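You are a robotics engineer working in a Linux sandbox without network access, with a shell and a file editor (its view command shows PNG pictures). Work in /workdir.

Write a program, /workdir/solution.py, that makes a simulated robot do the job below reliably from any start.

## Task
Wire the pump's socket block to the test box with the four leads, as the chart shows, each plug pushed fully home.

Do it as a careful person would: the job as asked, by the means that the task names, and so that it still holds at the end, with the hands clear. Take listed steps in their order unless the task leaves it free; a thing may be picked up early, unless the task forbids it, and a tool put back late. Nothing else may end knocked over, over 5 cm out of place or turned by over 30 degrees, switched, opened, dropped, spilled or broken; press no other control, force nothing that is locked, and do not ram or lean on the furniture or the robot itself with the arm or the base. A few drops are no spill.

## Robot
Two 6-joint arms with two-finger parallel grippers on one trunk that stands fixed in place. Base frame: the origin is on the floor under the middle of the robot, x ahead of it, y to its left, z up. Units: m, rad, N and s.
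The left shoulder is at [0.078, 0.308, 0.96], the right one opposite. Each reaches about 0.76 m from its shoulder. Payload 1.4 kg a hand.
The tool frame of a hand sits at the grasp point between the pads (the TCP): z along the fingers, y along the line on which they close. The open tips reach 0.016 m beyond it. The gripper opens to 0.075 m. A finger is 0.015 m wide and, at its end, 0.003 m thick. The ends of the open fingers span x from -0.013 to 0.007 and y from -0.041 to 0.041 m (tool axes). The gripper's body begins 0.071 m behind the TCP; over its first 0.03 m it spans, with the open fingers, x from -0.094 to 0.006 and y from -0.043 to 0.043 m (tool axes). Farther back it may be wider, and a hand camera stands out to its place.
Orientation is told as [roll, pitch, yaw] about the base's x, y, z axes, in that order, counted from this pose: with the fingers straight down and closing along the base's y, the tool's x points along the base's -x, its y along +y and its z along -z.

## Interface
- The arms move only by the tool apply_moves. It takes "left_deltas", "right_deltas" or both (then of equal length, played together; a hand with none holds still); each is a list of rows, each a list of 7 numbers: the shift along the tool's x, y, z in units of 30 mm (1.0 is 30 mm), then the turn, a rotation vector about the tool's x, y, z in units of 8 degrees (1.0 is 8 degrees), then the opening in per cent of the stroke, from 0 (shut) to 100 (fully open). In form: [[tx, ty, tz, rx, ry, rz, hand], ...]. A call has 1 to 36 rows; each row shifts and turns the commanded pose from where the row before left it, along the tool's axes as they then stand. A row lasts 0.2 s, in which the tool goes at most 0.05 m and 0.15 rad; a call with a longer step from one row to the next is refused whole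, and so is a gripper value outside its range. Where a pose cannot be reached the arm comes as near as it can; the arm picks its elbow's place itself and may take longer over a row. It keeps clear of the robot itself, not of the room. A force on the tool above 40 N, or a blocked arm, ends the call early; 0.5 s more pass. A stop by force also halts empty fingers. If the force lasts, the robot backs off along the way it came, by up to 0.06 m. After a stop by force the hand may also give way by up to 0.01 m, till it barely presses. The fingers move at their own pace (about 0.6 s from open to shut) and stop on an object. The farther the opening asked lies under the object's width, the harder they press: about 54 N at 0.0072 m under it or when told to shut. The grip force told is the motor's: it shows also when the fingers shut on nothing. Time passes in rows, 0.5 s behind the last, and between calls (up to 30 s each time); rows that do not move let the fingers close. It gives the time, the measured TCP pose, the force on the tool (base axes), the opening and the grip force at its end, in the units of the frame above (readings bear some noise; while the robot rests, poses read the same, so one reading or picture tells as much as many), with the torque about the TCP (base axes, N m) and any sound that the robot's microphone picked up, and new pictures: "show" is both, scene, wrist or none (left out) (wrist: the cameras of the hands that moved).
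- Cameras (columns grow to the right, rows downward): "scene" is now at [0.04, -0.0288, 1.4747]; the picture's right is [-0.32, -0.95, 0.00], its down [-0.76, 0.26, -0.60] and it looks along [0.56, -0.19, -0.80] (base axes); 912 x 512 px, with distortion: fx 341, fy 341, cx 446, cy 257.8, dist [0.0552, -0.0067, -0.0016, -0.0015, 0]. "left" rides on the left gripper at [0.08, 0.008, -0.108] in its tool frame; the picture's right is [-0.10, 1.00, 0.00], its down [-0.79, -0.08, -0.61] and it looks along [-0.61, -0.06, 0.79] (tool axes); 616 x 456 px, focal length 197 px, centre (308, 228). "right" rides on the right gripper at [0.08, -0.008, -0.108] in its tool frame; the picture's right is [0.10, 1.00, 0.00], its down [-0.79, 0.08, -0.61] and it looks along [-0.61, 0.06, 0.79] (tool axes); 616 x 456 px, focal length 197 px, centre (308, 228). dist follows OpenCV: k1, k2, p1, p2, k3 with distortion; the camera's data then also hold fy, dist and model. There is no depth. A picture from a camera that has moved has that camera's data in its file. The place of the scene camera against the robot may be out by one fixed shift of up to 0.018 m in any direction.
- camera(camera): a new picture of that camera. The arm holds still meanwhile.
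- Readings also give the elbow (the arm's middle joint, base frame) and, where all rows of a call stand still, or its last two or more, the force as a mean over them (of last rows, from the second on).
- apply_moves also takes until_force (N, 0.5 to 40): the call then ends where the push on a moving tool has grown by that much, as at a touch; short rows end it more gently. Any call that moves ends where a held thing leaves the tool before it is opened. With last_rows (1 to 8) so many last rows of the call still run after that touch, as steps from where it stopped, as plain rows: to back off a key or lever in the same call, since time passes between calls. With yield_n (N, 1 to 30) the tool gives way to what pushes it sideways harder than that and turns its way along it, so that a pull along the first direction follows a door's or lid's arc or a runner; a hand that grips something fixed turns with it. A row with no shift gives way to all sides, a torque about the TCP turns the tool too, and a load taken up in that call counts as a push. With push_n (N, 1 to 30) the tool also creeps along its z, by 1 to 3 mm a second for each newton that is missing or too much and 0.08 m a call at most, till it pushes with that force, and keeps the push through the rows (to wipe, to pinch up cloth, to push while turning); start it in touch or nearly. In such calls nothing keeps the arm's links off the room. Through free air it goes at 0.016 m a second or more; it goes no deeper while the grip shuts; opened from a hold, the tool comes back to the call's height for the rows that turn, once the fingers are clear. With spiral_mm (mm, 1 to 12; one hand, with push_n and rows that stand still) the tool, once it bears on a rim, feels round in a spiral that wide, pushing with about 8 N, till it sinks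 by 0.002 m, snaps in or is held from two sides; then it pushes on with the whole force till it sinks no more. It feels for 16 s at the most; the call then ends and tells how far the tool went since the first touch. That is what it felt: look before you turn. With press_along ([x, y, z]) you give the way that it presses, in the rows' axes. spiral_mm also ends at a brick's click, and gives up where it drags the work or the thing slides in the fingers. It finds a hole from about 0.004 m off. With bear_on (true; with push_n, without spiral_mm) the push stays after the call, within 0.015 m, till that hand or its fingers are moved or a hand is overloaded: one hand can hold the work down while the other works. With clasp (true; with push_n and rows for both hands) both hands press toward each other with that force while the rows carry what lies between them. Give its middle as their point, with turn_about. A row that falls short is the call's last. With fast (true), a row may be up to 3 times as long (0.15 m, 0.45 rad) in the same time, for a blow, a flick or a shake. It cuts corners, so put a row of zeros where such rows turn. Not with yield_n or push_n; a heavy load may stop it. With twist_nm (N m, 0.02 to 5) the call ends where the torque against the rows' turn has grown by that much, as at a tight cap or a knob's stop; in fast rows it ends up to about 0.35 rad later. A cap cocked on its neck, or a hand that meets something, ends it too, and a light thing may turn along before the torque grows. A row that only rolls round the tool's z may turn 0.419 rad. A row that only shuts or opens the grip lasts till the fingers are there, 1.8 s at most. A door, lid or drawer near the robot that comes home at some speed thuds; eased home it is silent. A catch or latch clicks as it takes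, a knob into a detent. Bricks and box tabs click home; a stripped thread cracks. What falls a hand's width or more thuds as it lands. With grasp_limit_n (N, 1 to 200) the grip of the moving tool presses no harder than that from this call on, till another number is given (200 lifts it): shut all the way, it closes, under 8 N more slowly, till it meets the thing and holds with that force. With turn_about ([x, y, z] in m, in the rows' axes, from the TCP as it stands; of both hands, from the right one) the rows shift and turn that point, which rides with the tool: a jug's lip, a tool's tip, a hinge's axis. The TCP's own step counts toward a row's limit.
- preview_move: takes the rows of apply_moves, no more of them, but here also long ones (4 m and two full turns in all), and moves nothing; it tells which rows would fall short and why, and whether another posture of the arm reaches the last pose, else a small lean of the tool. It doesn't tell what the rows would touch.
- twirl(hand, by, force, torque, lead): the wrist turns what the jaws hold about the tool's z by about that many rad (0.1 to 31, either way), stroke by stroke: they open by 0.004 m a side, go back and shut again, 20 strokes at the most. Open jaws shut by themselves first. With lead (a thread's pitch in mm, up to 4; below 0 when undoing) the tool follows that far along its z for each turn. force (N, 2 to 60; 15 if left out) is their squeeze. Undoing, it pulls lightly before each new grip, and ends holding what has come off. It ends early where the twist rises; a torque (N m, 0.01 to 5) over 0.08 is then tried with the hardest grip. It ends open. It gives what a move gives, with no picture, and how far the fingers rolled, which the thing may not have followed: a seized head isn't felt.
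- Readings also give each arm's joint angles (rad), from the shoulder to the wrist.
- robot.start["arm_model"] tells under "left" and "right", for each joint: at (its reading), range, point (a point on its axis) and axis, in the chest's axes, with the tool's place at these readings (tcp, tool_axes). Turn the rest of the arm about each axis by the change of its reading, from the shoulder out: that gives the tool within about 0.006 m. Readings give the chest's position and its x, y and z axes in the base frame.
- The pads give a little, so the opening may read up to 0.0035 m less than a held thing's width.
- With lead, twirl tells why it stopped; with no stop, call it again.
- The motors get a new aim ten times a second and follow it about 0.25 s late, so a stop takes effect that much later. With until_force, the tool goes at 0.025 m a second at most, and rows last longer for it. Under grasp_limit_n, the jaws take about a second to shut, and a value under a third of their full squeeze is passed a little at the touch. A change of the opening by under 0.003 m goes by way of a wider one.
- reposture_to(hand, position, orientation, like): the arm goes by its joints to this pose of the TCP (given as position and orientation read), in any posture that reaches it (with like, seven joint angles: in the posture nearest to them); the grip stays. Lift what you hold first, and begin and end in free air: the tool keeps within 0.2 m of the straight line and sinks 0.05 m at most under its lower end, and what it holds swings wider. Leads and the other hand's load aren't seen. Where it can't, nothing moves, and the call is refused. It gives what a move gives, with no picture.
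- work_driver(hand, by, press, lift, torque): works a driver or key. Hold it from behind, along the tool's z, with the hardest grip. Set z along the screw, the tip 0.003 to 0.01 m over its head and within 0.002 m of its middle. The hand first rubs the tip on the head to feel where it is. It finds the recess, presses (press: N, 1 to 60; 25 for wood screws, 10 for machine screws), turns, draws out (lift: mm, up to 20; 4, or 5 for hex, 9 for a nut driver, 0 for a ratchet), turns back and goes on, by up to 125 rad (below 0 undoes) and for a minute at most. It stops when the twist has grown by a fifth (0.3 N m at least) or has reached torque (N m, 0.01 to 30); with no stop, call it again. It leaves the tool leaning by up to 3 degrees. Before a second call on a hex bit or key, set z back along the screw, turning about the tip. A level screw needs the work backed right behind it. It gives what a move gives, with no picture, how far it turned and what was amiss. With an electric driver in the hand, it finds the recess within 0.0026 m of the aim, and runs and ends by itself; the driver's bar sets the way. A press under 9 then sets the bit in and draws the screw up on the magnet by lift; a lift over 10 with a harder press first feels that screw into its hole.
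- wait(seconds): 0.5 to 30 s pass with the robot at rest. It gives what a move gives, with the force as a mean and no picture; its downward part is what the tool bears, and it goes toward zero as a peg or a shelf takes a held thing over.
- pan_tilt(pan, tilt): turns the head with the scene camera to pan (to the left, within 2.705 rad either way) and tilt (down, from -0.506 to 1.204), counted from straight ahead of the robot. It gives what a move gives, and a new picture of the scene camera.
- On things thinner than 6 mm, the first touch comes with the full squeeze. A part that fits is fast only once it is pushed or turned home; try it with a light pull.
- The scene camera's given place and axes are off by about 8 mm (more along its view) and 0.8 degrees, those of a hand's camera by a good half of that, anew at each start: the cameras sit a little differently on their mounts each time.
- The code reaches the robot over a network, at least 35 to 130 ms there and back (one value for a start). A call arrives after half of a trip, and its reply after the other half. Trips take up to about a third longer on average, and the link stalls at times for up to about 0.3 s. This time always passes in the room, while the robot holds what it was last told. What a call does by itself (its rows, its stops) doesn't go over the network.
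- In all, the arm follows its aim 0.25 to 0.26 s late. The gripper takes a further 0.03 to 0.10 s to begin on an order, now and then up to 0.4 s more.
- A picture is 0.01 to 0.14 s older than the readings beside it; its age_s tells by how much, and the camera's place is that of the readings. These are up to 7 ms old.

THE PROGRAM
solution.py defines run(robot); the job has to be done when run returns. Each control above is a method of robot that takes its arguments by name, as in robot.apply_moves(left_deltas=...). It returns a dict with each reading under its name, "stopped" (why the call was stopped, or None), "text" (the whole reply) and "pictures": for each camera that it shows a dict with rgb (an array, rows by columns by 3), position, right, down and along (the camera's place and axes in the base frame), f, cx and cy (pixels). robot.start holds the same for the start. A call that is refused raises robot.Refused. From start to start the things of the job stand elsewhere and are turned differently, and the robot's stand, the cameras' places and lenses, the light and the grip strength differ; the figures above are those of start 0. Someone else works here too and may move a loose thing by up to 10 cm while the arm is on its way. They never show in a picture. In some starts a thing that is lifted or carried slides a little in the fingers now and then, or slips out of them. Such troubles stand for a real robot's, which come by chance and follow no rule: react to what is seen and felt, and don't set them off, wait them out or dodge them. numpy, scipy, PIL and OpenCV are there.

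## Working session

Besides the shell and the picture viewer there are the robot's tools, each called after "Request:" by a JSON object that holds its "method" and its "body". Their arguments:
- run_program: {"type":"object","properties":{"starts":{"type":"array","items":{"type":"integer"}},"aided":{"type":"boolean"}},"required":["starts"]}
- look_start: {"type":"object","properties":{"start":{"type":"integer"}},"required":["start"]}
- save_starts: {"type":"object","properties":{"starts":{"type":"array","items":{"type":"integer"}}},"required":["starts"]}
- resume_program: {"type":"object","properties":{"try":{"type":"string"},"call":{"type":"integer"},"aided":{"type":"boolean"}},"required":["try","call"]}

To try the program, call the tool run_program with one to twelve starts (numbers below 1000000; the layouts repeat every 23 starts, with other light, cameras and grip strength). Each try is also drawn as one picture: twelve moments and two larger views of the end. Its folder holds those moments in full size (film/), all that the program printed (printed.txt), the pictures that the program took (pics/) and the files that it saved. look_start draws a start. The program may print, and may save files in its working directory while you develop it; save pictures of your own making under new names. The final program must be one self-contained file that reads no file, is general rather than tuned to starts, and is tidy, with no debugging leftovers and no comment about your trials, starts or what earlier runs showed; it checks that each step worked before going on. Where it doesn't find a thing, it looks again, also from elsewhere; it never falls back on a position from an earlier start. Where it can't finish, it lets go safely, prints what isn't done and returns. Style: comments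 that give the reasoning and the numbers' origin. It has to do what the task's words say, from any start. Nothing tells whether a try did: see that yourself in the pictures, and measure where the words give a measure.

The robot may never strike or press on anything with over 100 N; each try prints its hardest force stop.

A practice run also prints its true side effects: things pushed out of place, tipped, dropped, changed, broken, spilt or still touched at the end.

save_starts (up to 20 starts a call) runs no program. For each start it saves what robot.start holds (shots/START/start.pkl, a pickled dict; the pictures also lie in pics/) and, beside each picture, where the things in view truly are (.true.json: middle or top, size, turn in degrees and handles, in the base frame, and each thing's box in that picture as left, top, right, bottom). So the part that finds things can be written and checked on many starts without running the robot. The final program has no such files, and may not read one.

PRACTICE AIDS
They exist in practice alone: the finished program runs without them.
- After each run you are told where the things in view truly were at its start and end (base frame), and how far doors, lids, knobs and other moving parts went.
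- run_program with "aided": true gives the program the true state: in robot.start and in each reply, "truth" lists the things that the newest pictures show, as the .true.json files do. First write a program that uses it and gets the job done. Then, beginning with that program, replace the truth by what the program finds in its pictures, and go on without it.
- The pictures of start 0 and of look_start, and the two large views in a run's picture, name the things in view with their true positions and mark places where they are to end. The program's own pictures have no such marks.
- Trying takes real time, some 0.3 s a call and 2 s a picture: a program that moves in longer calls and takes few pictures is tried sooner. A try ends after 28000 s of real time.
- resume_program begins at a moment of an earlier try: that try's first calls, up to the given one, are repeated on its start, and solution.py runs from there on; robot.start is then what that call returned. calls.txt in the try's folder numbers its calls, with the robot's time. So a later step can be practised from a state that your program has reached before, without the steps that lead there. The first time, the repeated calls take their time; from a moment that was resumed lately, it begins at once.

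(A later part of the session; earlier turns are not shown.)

View /workdir/v/a.png

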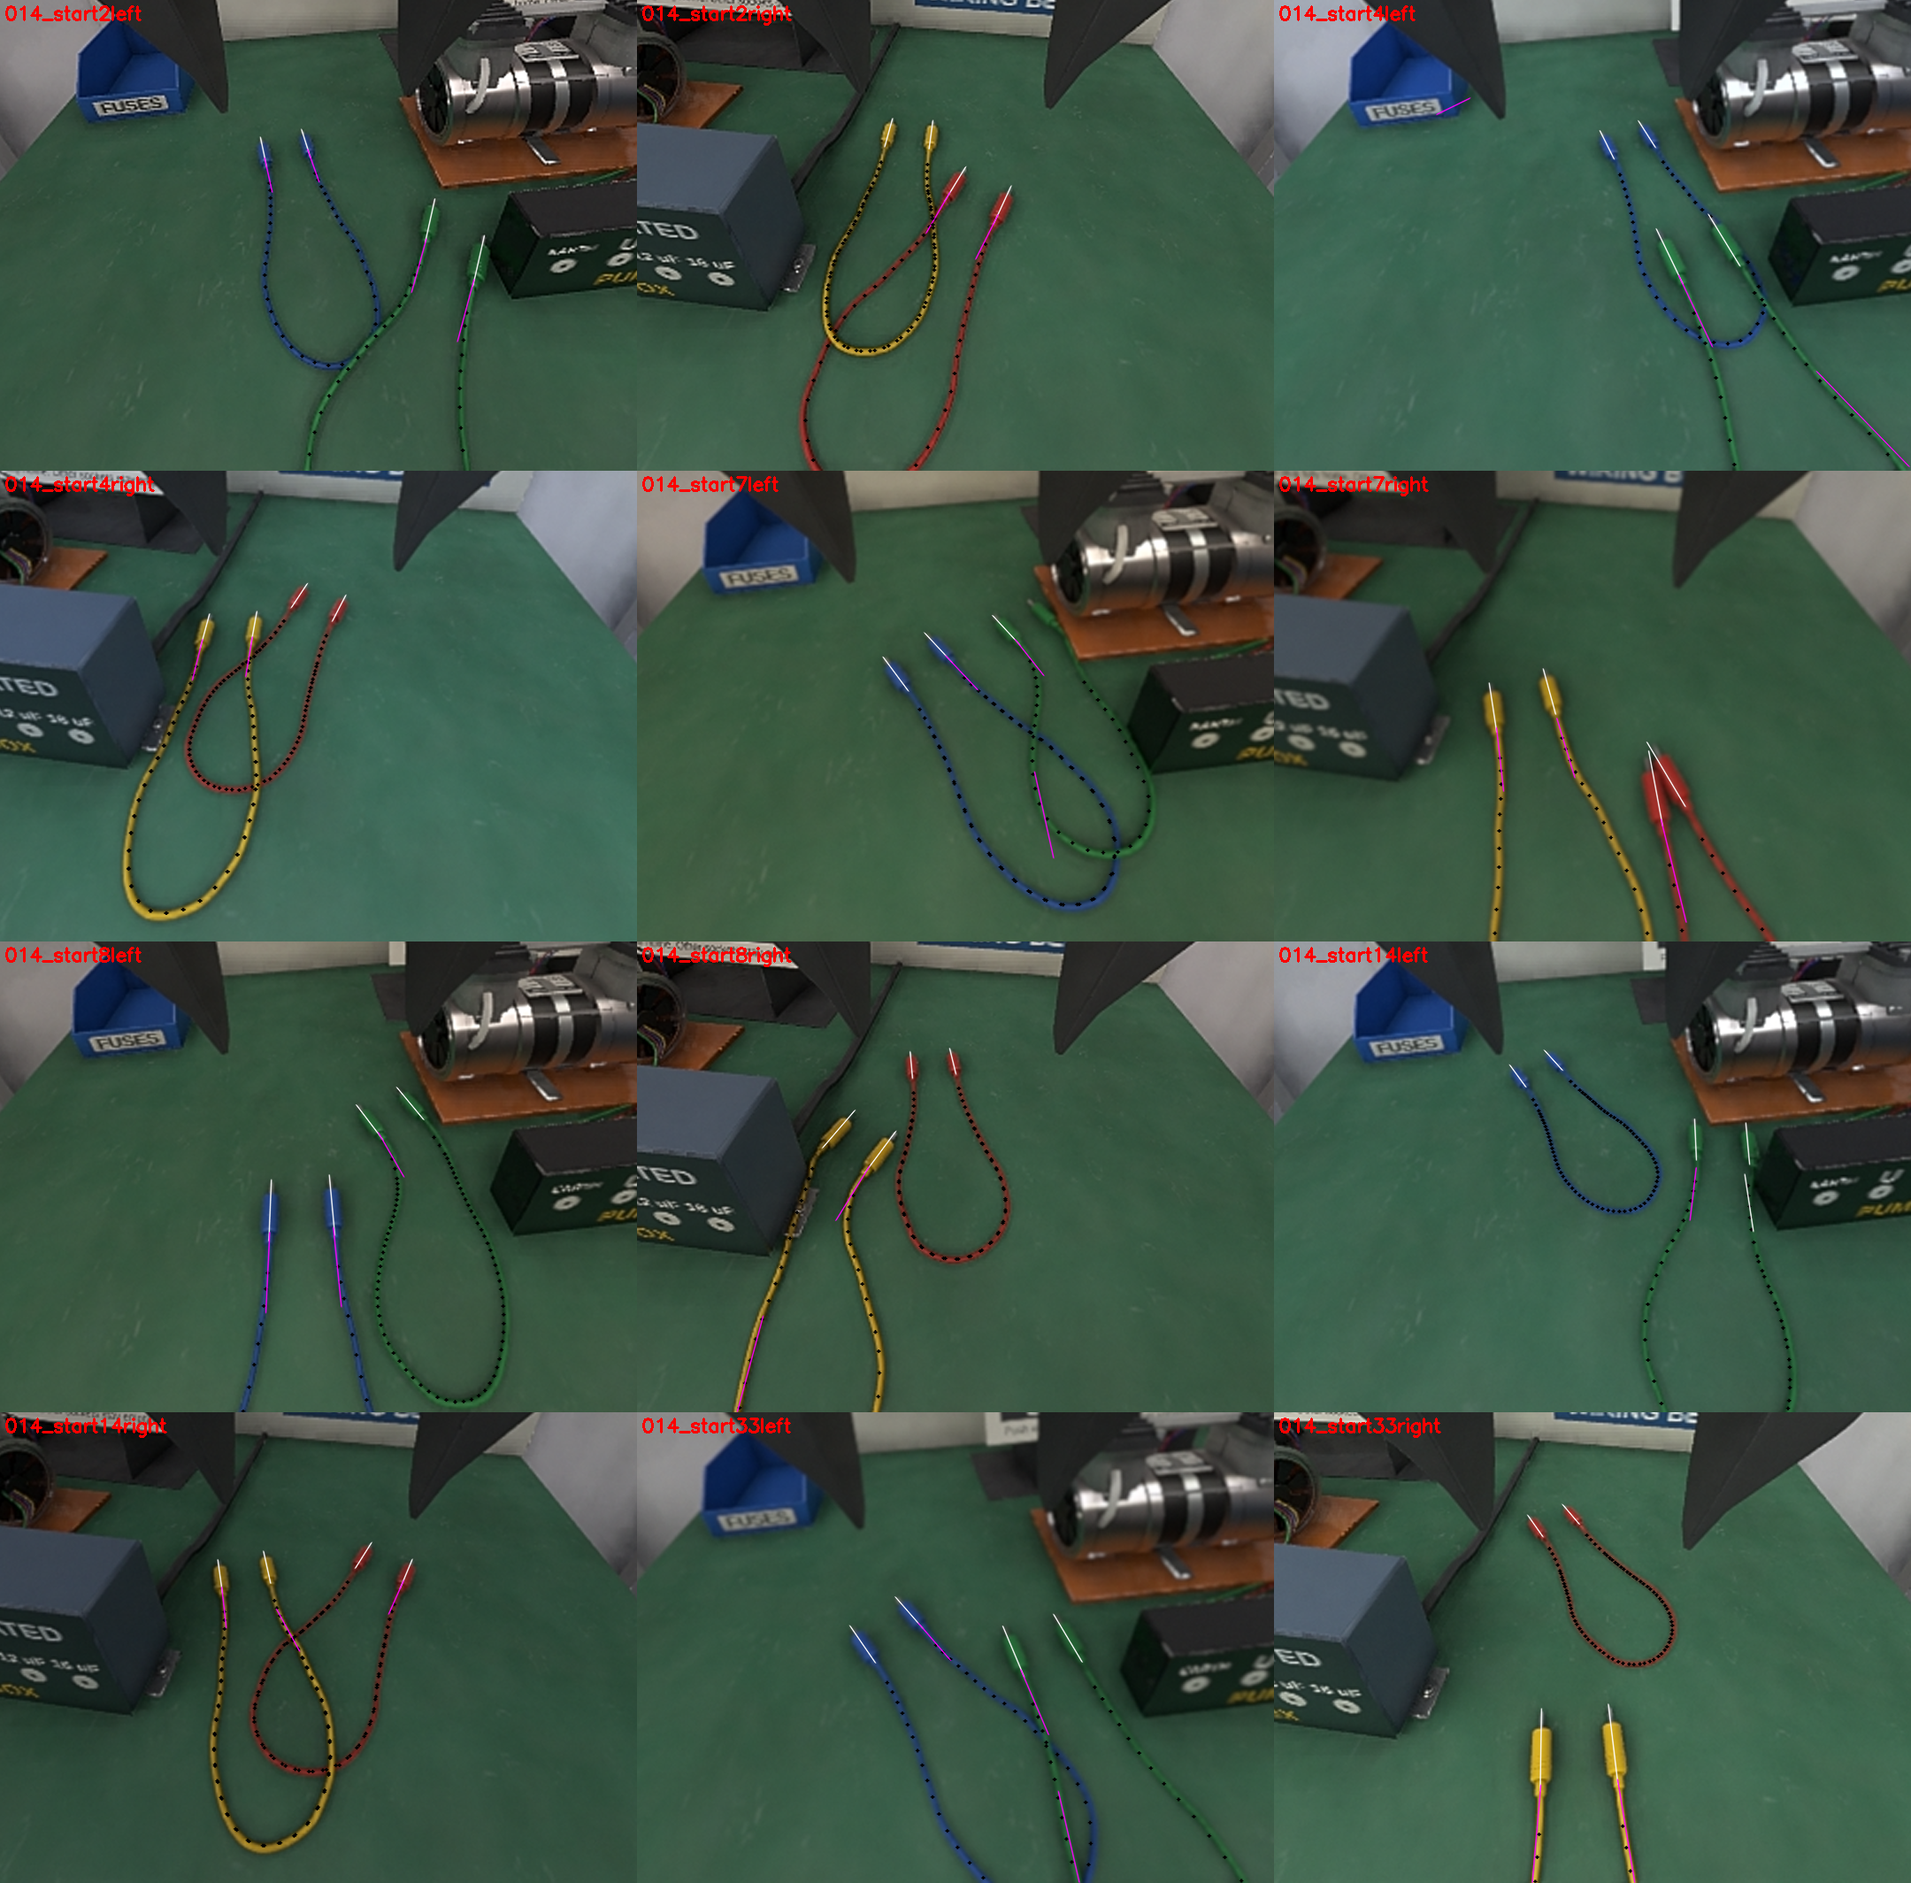

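```bash
cd /workdir; ls -la . src runs | head -100
```

```text
.:
total 220
drwxr-xr-x  8 agent agent  4096 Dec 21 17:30 .
drwxr-xr-x 22 root  root   4096 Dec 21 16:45 ..
-rw-r--r--  1 agent agent   935 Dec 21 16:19 dev.py
-rw-r--r--  1 agent agent  1786 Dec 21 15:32 devlib.py
-rw-r--r--  1 agent agent  1035 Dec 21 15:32 exp1.py
-rw-r--r--  1 agent agent  2100 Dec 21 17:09 exp10.py
-rw-r--r--  1 agent agent  1832 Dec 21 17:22 exp11.py
-rw-r--r--  1 agent agent   815 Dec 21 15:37 exp2.py
-rw-r--r--  1 agent agent  1032 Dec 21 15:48 exp3.py
-rw-r--r--  1 agent agent  1726 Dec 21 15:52 exp4.py
-rw-r--r--  1 agent agent  2377 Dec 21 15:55 exp5.py
-rw-r--r--  1 agent agent  1681 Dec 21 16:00 exp6.py
-rw-r--r--  1 agent agent  1434 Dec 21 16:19 exp7.py
-rw-r--r--  1 agent agent  1648 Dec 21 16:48 exp8.py
-rw-r--r--  1 agent agent  2398 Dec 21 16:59 exp9.py
-rw-r--r--  1 agent agent  1170 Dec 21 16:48 exp_head.py
-rw-r--r--  1 agent agent  2081 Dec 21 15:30 kin.py
-rw-r--r--  1 agent agent  1321 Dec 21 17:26 lib.py
-rw-r--r--  1 agent agent   366 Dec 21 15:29 mont.py
drwxr-xr-x  2 agent agent  4096 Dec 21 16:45 pics
drwxr-xr-x 23 agent agent  4096 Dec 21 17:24 runs
drwxr-xr-x 42 agent agent  4096 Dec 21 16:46 shots
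-rw-r--r--  1 agent agent   473 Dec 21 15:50 show.py
-rw-r--r--  1 agent agent 29408 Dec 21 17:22 solution.py
drwxr-xr-x  2 agent agent  4096 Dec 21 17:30 src
drwxr-xr-x  3 agent agent  4096 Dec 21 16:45 start0
-rw-r--r--  1 agent agent  1154 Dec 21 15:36 t1.py
-rw-r--r--  1 agent agent   519 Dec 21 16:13 t10.py
-rw-r--r--  1 agent agent   470 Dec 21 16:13 t11.py
-rw-r--r--  1 agent agent   267 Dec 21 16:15 t12.py
-rw-r--r--  1 agent agent  2662 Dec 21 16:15 t13.py
-rw-r--r--  1 agent agent  1183 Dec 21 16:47 t14.py
-rw-r--r--  1 agent agent   923 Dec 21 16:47 t15.py
-rw-r--r--  1 agent agent  1454 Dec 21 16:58 t16.py
-rw-r--r--  1 agent agent  1236 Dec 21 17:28 t17.py
-rw-r--r--  1 agent agent  1314 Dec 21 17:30 t18.py
-rw-r--r--  1 agent agent  1986 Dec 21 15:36 t2.py
-rw-r--r--  1 agent agent   922 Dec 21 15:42 t3.py
-rw-r--r--  1 agent agent   990 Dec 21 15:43 t4.py
-rw-r--r--  1 agent agent  1056 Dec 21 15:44 t5.py
-rw-r--r--  1 agent agent  1462 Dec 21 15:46 t6.py
-rw-r--r--  1 agent agent   730 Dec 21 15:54 t7.py
-rw-r--r--  1 agent agent   792 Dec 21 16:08 t8.py
-rw-r--r--  1 agent agent  1143 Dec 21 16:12 t9.py
-rw-r--r--  1 agent agent   204 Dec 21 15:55 tr.py
drwxr-xr-x  2 agent agent  4096 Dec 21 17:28 v

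runs:
total 92
drwxr-xr-x 23 agent agent 4096 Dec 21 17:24 .
drwxr-xr-x  8 agent agent 4096 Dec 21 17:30 ..
drwxr-xr-x  2 agent agent 4096 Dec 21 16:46 003_start0
drwxr-xr-x  2 agent agent 4096 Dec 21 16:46 004_start0
drwxr-xr-x  2 agent agent 4096 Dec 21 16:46 004_start23
drwxr-xr-x  2 agent agent 4096 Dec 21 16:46 004_start46
drwxr-xr-x  2 agent agent 4096 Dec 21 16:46 005_start0
drwxr-xr-x  2 agent agent 4096 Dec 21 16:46 006_start0
drwxr-xr-x  2 agent agent 4096 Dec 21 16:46 007_start0
drwxr-xr-x  2 agent agent 4096 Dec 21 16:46 008_start0
drwxr-xr-x  2 agent agent 4096 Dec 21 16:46 009_start0
drwxr-xr-x  2 agent agent 4096 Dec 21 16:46 009_start11
drwxr-xr-x  2 agent agent 4096 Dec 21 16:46 009_start16
drwxr-xr-x  4 agent agent 4096 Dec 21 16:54 010_start0
drwxr-xr-x  3 agent agent 4096 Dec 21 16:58 011_start0
drwxr-xr-x  4 agent agent 4096 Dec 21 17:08 012_start0
drwxr-xr-x  4 agent agent 4096 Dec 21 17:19 013_start0
drwxr-xr-x  4 agent agent 4096 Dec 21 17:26 014_start14
drwxr-xr-x  4 agent agent 4096 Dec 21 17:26 014_start2
drwxr-xr-x  4 agent agent 4096 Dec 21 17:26 014_start33
drwxr-xr-x  4 agent agent 4096 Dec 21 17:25 014_start4
drwxr-xr-x  4 agent agent 4096 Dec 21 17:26 014_start7
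drwxr-xr-x  4 agent agent 4096 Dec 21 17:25 014_start8

src:
total 48
drwxr-xr-x 2 agent agent  4096 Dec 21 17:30 .
drwxr-xr-x 8 agent agent  4096 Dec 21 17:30 ..
-rw-r--r-- 1 agent agent  3222 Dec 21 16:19 a_geom.py
-rw-r--r-- 1 agent agent  8817 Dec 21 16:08 b_panel.py
-rw-r--r-- 1 agent agent  2347 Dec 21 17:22 b_room.py
-rw-r--r-- 1 agent agent 11085 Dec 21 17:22 c_arm.py
-rw-r--r-- 1 agent agent  7390 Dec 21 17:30 c_leads.py
```

```bash
cd /workdir; cat src/a_geom.py src/b_panel.py src/b_room.py
```

```text
import numpy as np
import cv2
from scipy.optimize import least_squares, minimize
from scipy.spatial import ConvexHull
from scipy.spatial.transform import Rotation
from scipy.special import expit

MM = 0.001
UP = np.array([0.0, 0.0, 1.0])
inv, norm, rad = np.linalg.inv, np.linalg.norm, np.radians


def turn(vector):
    """Rotation matrix of a rotation vector."""
    return cv2.Rodrigues(np.asarray(vector, float))[0]


def turn_vector(matrix):
    return Rotation.from_matrix(matrix).as_rotvec()


def unit(v):
    return v / np.linalg.norm(v)


def frame(rotation, position):
    """A pose as a 4 x 4 matrix."""
    pose = np.eye(4)
    pose[:3, :3], pose[:3, 3] = rotation, position
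    return pose


def framed(axes, position):
    """A pose from three rounded axes."""
    return frame(Rotation.from_matrix(np.transpose(axes)).as_matrix(), position)


def carry(pose, points):
    """Points given in a frame, seen from the frame in which its pose is given."""
    return np.asarray(points) @ pose[:3, :3].T + pose[:3, 3]


def shifted(pose, x=0.0, y=0.0, z=0.0):
    return frame(pose[:3, :3], pose[:3, 3] + [x, y, z])


def nudged(pose, step):
    """The pose shifted by step[:3] and turned about its own origin by step[3:]."""
    return frame(turn(step[3:]) @ pose[:3, :3], pose[:3, 3] + step[:3])


def gap(pose, goal):
    """The step that nudges pose onto goal."""
    return np.r_[goal[:3, 3] - pose[:3, 3], turn_vector(goal[:3, :3] @ pose[:3, :3].T)]


def cover(corners, pixels, blur):
    """How far the convex outline round the corners covers each pixel, from 0 to 1."""
    sides = ConvexHull(corners, qhull_options="QJ").equations
    return expit(-(pixels @ sides[:, :2].T + sides[:, 2]).max(-1) / blur)


class View:
    """A picture with its lens and the place from which it was taken."""

    def __init__(self, picture):
        self.rgb = picture["rgb"]
        self.pose = framed([picture["right"], picture["down"], picture["along"]], picture["position"])
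        self.focal = np.array([picture["f"], picture.get("fy", picture["f"])])
        self.centre = np.array([picture["cx"], picture["cy"]]) - 0.5
        self.dist = np.array(picture.get("dist", np.zeros(5)), float)

    def pixels(self, points, pose=None):
        """Where points appear; what is behind or far beside the lens goes off the picture."""
        pose = self.pose if pose is None else pose
        local = (np.asarray(points) - pose[:3, 3]) @ pose[:3, :3]
        depth = np.maximum(local[..., 2], 1e-4)
        x, y = local[..., 0] / depth, local[..., 1] / depth
        if self.dist.any():
            k1, k2, p1, p2, k3 = self.dist
            r2 = np.minimum(x * x + y * y, 4.0)
            radial = 1 + r2 * (k1 + r2 * (k2 + r2 * k3))
            x, y = (x * radial + 2 * p1 * x * y + p2 * (r2 + 2 * x * x),
                    y * radial + 2 * p2 * x * y + p1 * (r2 + 2 * y * y))
        return np.clip(np.stack([x, y], -1) * self.focal + self.centre, -3000, 3000)

    def sample(self, image, points):
        """The image's values at a grid of points in the room; zero off the picture."""
        at = self.pixels(points).astype(np.float32)
        return cv2.remap(image, at[..., 0], at[..., 1], cv2.INTER_LINEAR)


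# ---------------------------------------------------------------- the socket panel
# The pump's block and the test box stand side by side with their faces in one plane.
# Panel frame: origin in the EARTH socket, x into the sockets, y to the left, z up.
# Figures are measured on straightened close-ups, in mm to the right of EARTH and above it.
BENCH_Z = 0.740
SOCKET_Z = BENCH_Z + 0.0445
SOCKETS = {"EARTH": 0, "U": 44, "V": 88, "Z": 132,
           "L": 211.3, "N": 251.3, "PE": 291.3, "8 uF": 331.3, "12 uF": 371.3, "16 uF": 411.3}
RING_RADIUS, HOLE_RADIUS = 9.3, 2.4
# The print on the faces: (height of its middle, [(letter, left, right), ...]); 14.4 mm tall.
PRINT = [(20.2, [("U", 37.5, 50)]), (20.2, [("V", 81, 94.5)]), (20.2, [("Z", 126.5, 138)]),
         (20.2, [("L", 205.7, 217)]), (20.2, [("N", 244.2, 257)]),
         (20.2, [("P", 277.7, 289.2), ("E", 292, 304)]),
         (-27.7, [("P", 37.5, 49), ("U", 51.5, 63.5)]), (-27.7, [("M", 66.5, 81), ("P", 84, 95.3)]),
         (-28.3, [("T", 259.5, 271.5), ("E", 273.5, 285)]),
         (-28.3, [("S", 286.5, 298.5), ("T", 299.5, 311.3)]),
         (-28.3, [("B", 318.5, 330.5), ("O", 332, 346.5), ("X", 347.5, 361.5)]),
         (56.0, [("I", 312.5, 315.5), ("S", 317.5, 329.5), ("O", 331, 345)]),
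         (56.0, [("T", 372.5, 384), ("E", 385.5, 397), ("D", 399, 411.5)])]
# Pen strokes of each letter, as digit pairs on a grid from 0 to 8, left to right and bottom to top.
STROKES = {"U": "08 02 20 60 82 88", "V": "08 40 88", "Z": "08 88 00 80", "L": "08 00 80",
           "N": "00 08 80 88", "P": "00 08 68 87 85 53 03", "E": "88 08 04 74 04 00 80",
           "M": "00 08 40 88 80", "T": "08 88 48 40", "S": "87 58 28 06 15 73 82 60 30 01",
           "B": "00 08 58 76 54 04 54 82 60 00", "O": "30 02 06 38 58 86 82 50 30",
           "X": "00 88 44 08 80", "I": "40 48", "D": "00 08 48 86 82 40 00"}
SHEET_LEFT, SHEET_TOP, SHEET_SIZE = -70, 100, (550, 180)


def panel_point(right, up=0.0, out=0.0):
    """Panel coordinates (m) of a place given in mm to the right, up and out of the faces."""
    return np.stack(np.broadcast_arrays(-out * MM, -right * MM, up * MM), -1).astype(float)


def draw_faces(scale):
    """The bright print of the faces, with scale pixels a mm, and the boxes round its landmarks."""
    fine = 8
    sheet = np.zeros((SHEET_SIZE[1] * fine, SHEET_SIZE[0] * fine), np.uint8)

    def at(right, up):
        return round((right - SHEET_LEFT) * fine - 0.5), round((SHEET_TOP - up) * fine - 0.5)

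    marks = []
    for right in SOCKETS.values():
        cv2.circle(sheet, at(right, 0), round(RING_RADIUS * fine), 255, -1)
        cv2.circle(sheet, at(right, 0), round(HOLE_RADIUS * fine), 0, -1)
        marks.append((right - 12, right + 12, -12, 11.5))
    for middle, letters in PRINT:
        for letter, left, right in letters:
            line = [at(left + 1.4 + int(a) / 8 * (right - left - 2.8), middle + (int(b) / 8 - 0.5) * 12)
                    for a, b in STROKES[letter].split()]
            cv2.polylines(sheet, [np.array(line)], False, 255, round(2.7 * fine))
        marks.append((letters[0][1] - 1.5, letters[-1][2] + 1.5, middle - 9.5, middle + 9.5))
    size = (round(SHEET_SIZE[0] * scale), round(SHEET_SIZE[1] * scale))
    return cv2.resize(sheet, size, interpolation=cv2.INTER_AREA).astype(np.float32), marks


def peak(scores):
    """The best score of a match and its (column, row), refined by a parabola."""
    row, column = np.unravel_index(np.argmax(scores), scores.shape)
    if not (0 < row < scores.shape[0] - 1 and 0 < column < scores.shape[1] - 1):
        return 0.0, np.array([column, row], float)
    spot = [index + 0.5 * (a - c) / min(a - 2 * b + c, -1e-9) for index, (a, b, c) in
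            ((column, scores[row, column - 1:column + 2]), (row, scores[row - 1:row + 2, column]))]
    return scores[row, column], np.array(spot)


class Faces:
    """Finds a camera's place against the panel from the rings and the print."""
    SCALE = 2

    def __init__(self):
        sheet, self.marks = draw_faces(self.SCALE)
        self.sheet = cv2.GaussianBlur(sheet, (0, 0), 0.8 * self.SCALE)
        rows, columns = np.indices(sheet.shape)
        self.grid = panel_point(SHEET_LEFT + (columns + 0.5) / self.SCALE, SHEET_TOP - (rows + 0.5) / self.SCALE)

    def straighten(self, view, pose):
        at = view.pixels(self.grid, pose).astype(np.float32)
        # White and yellow print is bright in red; the faces and the green bench are dark in it.
        return cv2.remap(view.rgb[..., 0].astype(np.float32), at[..., 0], at[..., 1], cv2.INTER_CUBIC)

    def matches(self, flat, reach, least):
        """For each landmark, its scores over all shifts up to reach (mm)."""
        n = round(reach * self.SCALE)
        for left, right, bottom, top in self.marks:
            c0, c1 = (round((v - SHEET_LEFT) * self.SCALE) for v in (left, right))
            r0, r1 = (round((SHEET_TOP - v) * self.SCALE) for v in (top, bottom))
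            window = flat[r0 - n:r1 + n, c0 - n:c1 + n]
            scores = cv2.matchTemplate(window, self.sheet[r0:r1, c0:c1], cv2.TM_CCOEFF_NORMED)
            middle = self.grid[r0:r1, c0:c1].mean((0, 1))
            if window.std() > 5 and scores.max() > least:
                yield middle, scores

    def locate(self, view, guess, shift=0.01, tilt=0.04):
        """The camera's pose in the panel frame and the number of landmarks that agree, or None.

        guess is the pose expected, shift (m) and tilt (rad) its spread.
        """
        maps = [s for _, s in self.matches(self.straighten(view, guess), 30, 0.6)]
        if len(maps) < 4:
            return None, 0
        # The shift that most landmarks vote for; the slack lets them differ by perspective.
        votes = sum(cv2.GaussianBlur(cv2.dilate(np.maximum(s - 0.5, 0), np.ones((11, 11))), (0, 0), 3) for s in maps)
        column, row = peak(votes)[1] / self.SCALE - 30
        step = np.r_[-panel_point(column, -row), 0, 0, 0]
        for reach in (8, 4, 2.5):
            pose = nudged(guess, step)
            model, seen = [], []
            for middle, scores in self.matches(self.straighten(view, pose), reach, 0.7):
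                score, spot = peak(scores)
                column, row = spot / self.SCALE - reach
                if score > (0.9 if abs(middle[2]) < 0.005 else 0.8) - 0.02 * (reach - 2.5):
                    model.append(middle)
                    seen.append(view.pixels(middle + panel_point(column, -row), pose))
            if len(model) < 4:
                return None, 0
            model, seen = np.array(model), np.array(seen)
            noise = np.where(np.abs(model[:, 2:]) < 0.005, 0.15, 0.3)

            def misfit(x, loosen=reach / 2.5):
                miss = (view.pixels(model, nudged(guess, x)) - seen) / (noise * loosen)
                return np.r_[(miss / (1 + (miss / 2) ** 2) ** 0.25).ravel(), x[:3] / shift, x[3:] / tilt]

            step = least_squares(misfit, step, x_scale=0.01).x
        pose = nudged(guess, step)
        self.debug = model, view.pixels(model, pose) - seen
        return pose, int((np.linalg.norm(view.pixels(model, pose) - seen, axis=1) < 0.8).sum())

    def search(self, view):
        """The panel's pose on the bench as a distant view shows it, and how well it matches."""
        sheet = cv2.GaussianBlur(self.sheet, (0, 0), 1.5 * self.SCALE)[130:280:4, 80:1012:4]
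        model = self.grid[130:280:4, 80:1012:4]
        red = view.rgb[..., 0].astype(np.float32)

        def placed(x):
            return frame(turn([0, 0, x[2]]), [x[0], x[1], SOCKET_Z])

        rows, columns = np.indices((110, 620))
        wall = panel_point(2.0 * columns - 620, 110 - 2.0 * rows)
        found = []
        for ahead in np.arange(0.40, 0.66, 0.05):
            for heading in np.radians(np.arange(-24, 25, 3)):
                plane = placed([ahead, 0, heading])
                scores = cv2.matchTemplate(view.sample(red, carry(plane, wall)), sheet, cv2.TM_CCOEFF_NORMED)
                row, column = np.unravel_index(np.argmax(scores), scores.shape)
                middle = panel_point(200.0)
                ray = carry(plane, wall[row, column] - model[0, 0] + middle) - view.pose[:3, 3]
                spot = view.pose[:3, 3] + ray * (SOCKET_Z - view.pose[2, 3]) / ray[2] - plane[:3, :3] @ middle
                found.append((scores[row, column], spot[0], spot[1], heading))

        def mismatch(x):
            return -cv2.matchTemplate(view.sample(red, carry(placed(x), model)), sheet, cv2.TM_CCOEFF_NORMED)[0, 0]

        first = np.array(max(found)[1:])
        simplex = first + np.r_[[np.zeros(3)], np.diag([0.004, 0.004, 0.02])]
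        best = minimize(mismatch, first, method="Nelder-Mead", options={"initial_simplex": simplex, "xatol": 2e-4})
        return placed(best.x), -best.fun


# ---------------------------------------------------------------- what stands on the bench
BENCH = BENCH_Z - SOCKET_Z  # the bench top in the panel frame
BENCH_EDGE = -0.228
# Boxes round the fixed things in the panel frame, measured on pictures: x from, to, y from, to, top.
FIXTURES = np.array([[0.000, 0.047, -0.161, 0.029, 0.040],    # socket block
                     [0.000, 0.072, -0.436, -0.186, 0.080],   # test box
                     [0.040, 0.110, -0.190, 0.000, 0.000],    # wires behind the block
                     [0.100, 0.290, -0.255, 0.060, -0.024],   # the pump's board
                     [0.120, 0.270, -0.200, 0.060, 0.160],    # pump
                     [0.070, 0.500, -0.410, -0.390, -0.034],  # mains cable
                     [0.290, 0.500, 0.360, 0.550, 0.060],     # bin
                     [0.300, 0.500, -0.330, 0.080, 0.400]])   # chart


def hand_balls(width):
    """Balls (x, y, z, radius in tool axes) along the edges of fingers and body, on the camera and on the wrist."""
    balls = [(0.08, 0.0, -0.108, 0.032)] + [(-0.044, 0.0, z, 0.045) for z in (-0.14, -0.18, -0.22)]
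    for z, front, half in ((0.016, -0.002, width / 2 + 0.003), (-0.004, -0.023, width / 2 + 0.007),
                           (-0.024, -0.044, width / 2 + 0.011), (-0.044, -0.065, width / 2 + 0.018),
                           (-0.071, -0.094, max(0.043, width / 2 + 0.02)), (-0.101, -0.094, 0.043)):
        balls += [(x, y, z, 0.0) for x in np.linspace(front, 0.007, 5) for y in (-half, 0.0, half)]
    return np.array(balls)


def clearance(pose, width, boxes):
    """The least distance between the hand and the boxes."""
    balls = hand_balls(width)
    x, y, z = carry(pose, balls[:, :3]).T[:, :, None]
    out = np.array([np.maximum(boxes[:, 0] - x, x - boxes[:, 1]), np.maximum(boxes[:, 2] - y, y - boxes[:, 3]), z - boxes[:, 4]])
    return (norm(np.maximum(out, 0), axis=0) + np.minimum(out.max(0), 0) - balls[:, 3:]).min()


def between(pose, goals, pace):
    """Poses along straight lines through the goals, at most pace apart."""
    path = []
    for goal in goals:
        step = gap(pose, goal)
        count = int(np.ceil(max(norm(step[:3]) / pace, norm(step[3:]) / min(0.09, 4 * pace), 1)))
        path += [nudged(pose, step * i / count) for i in range(1, count + 1)]
        pose = goal
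    return path
```

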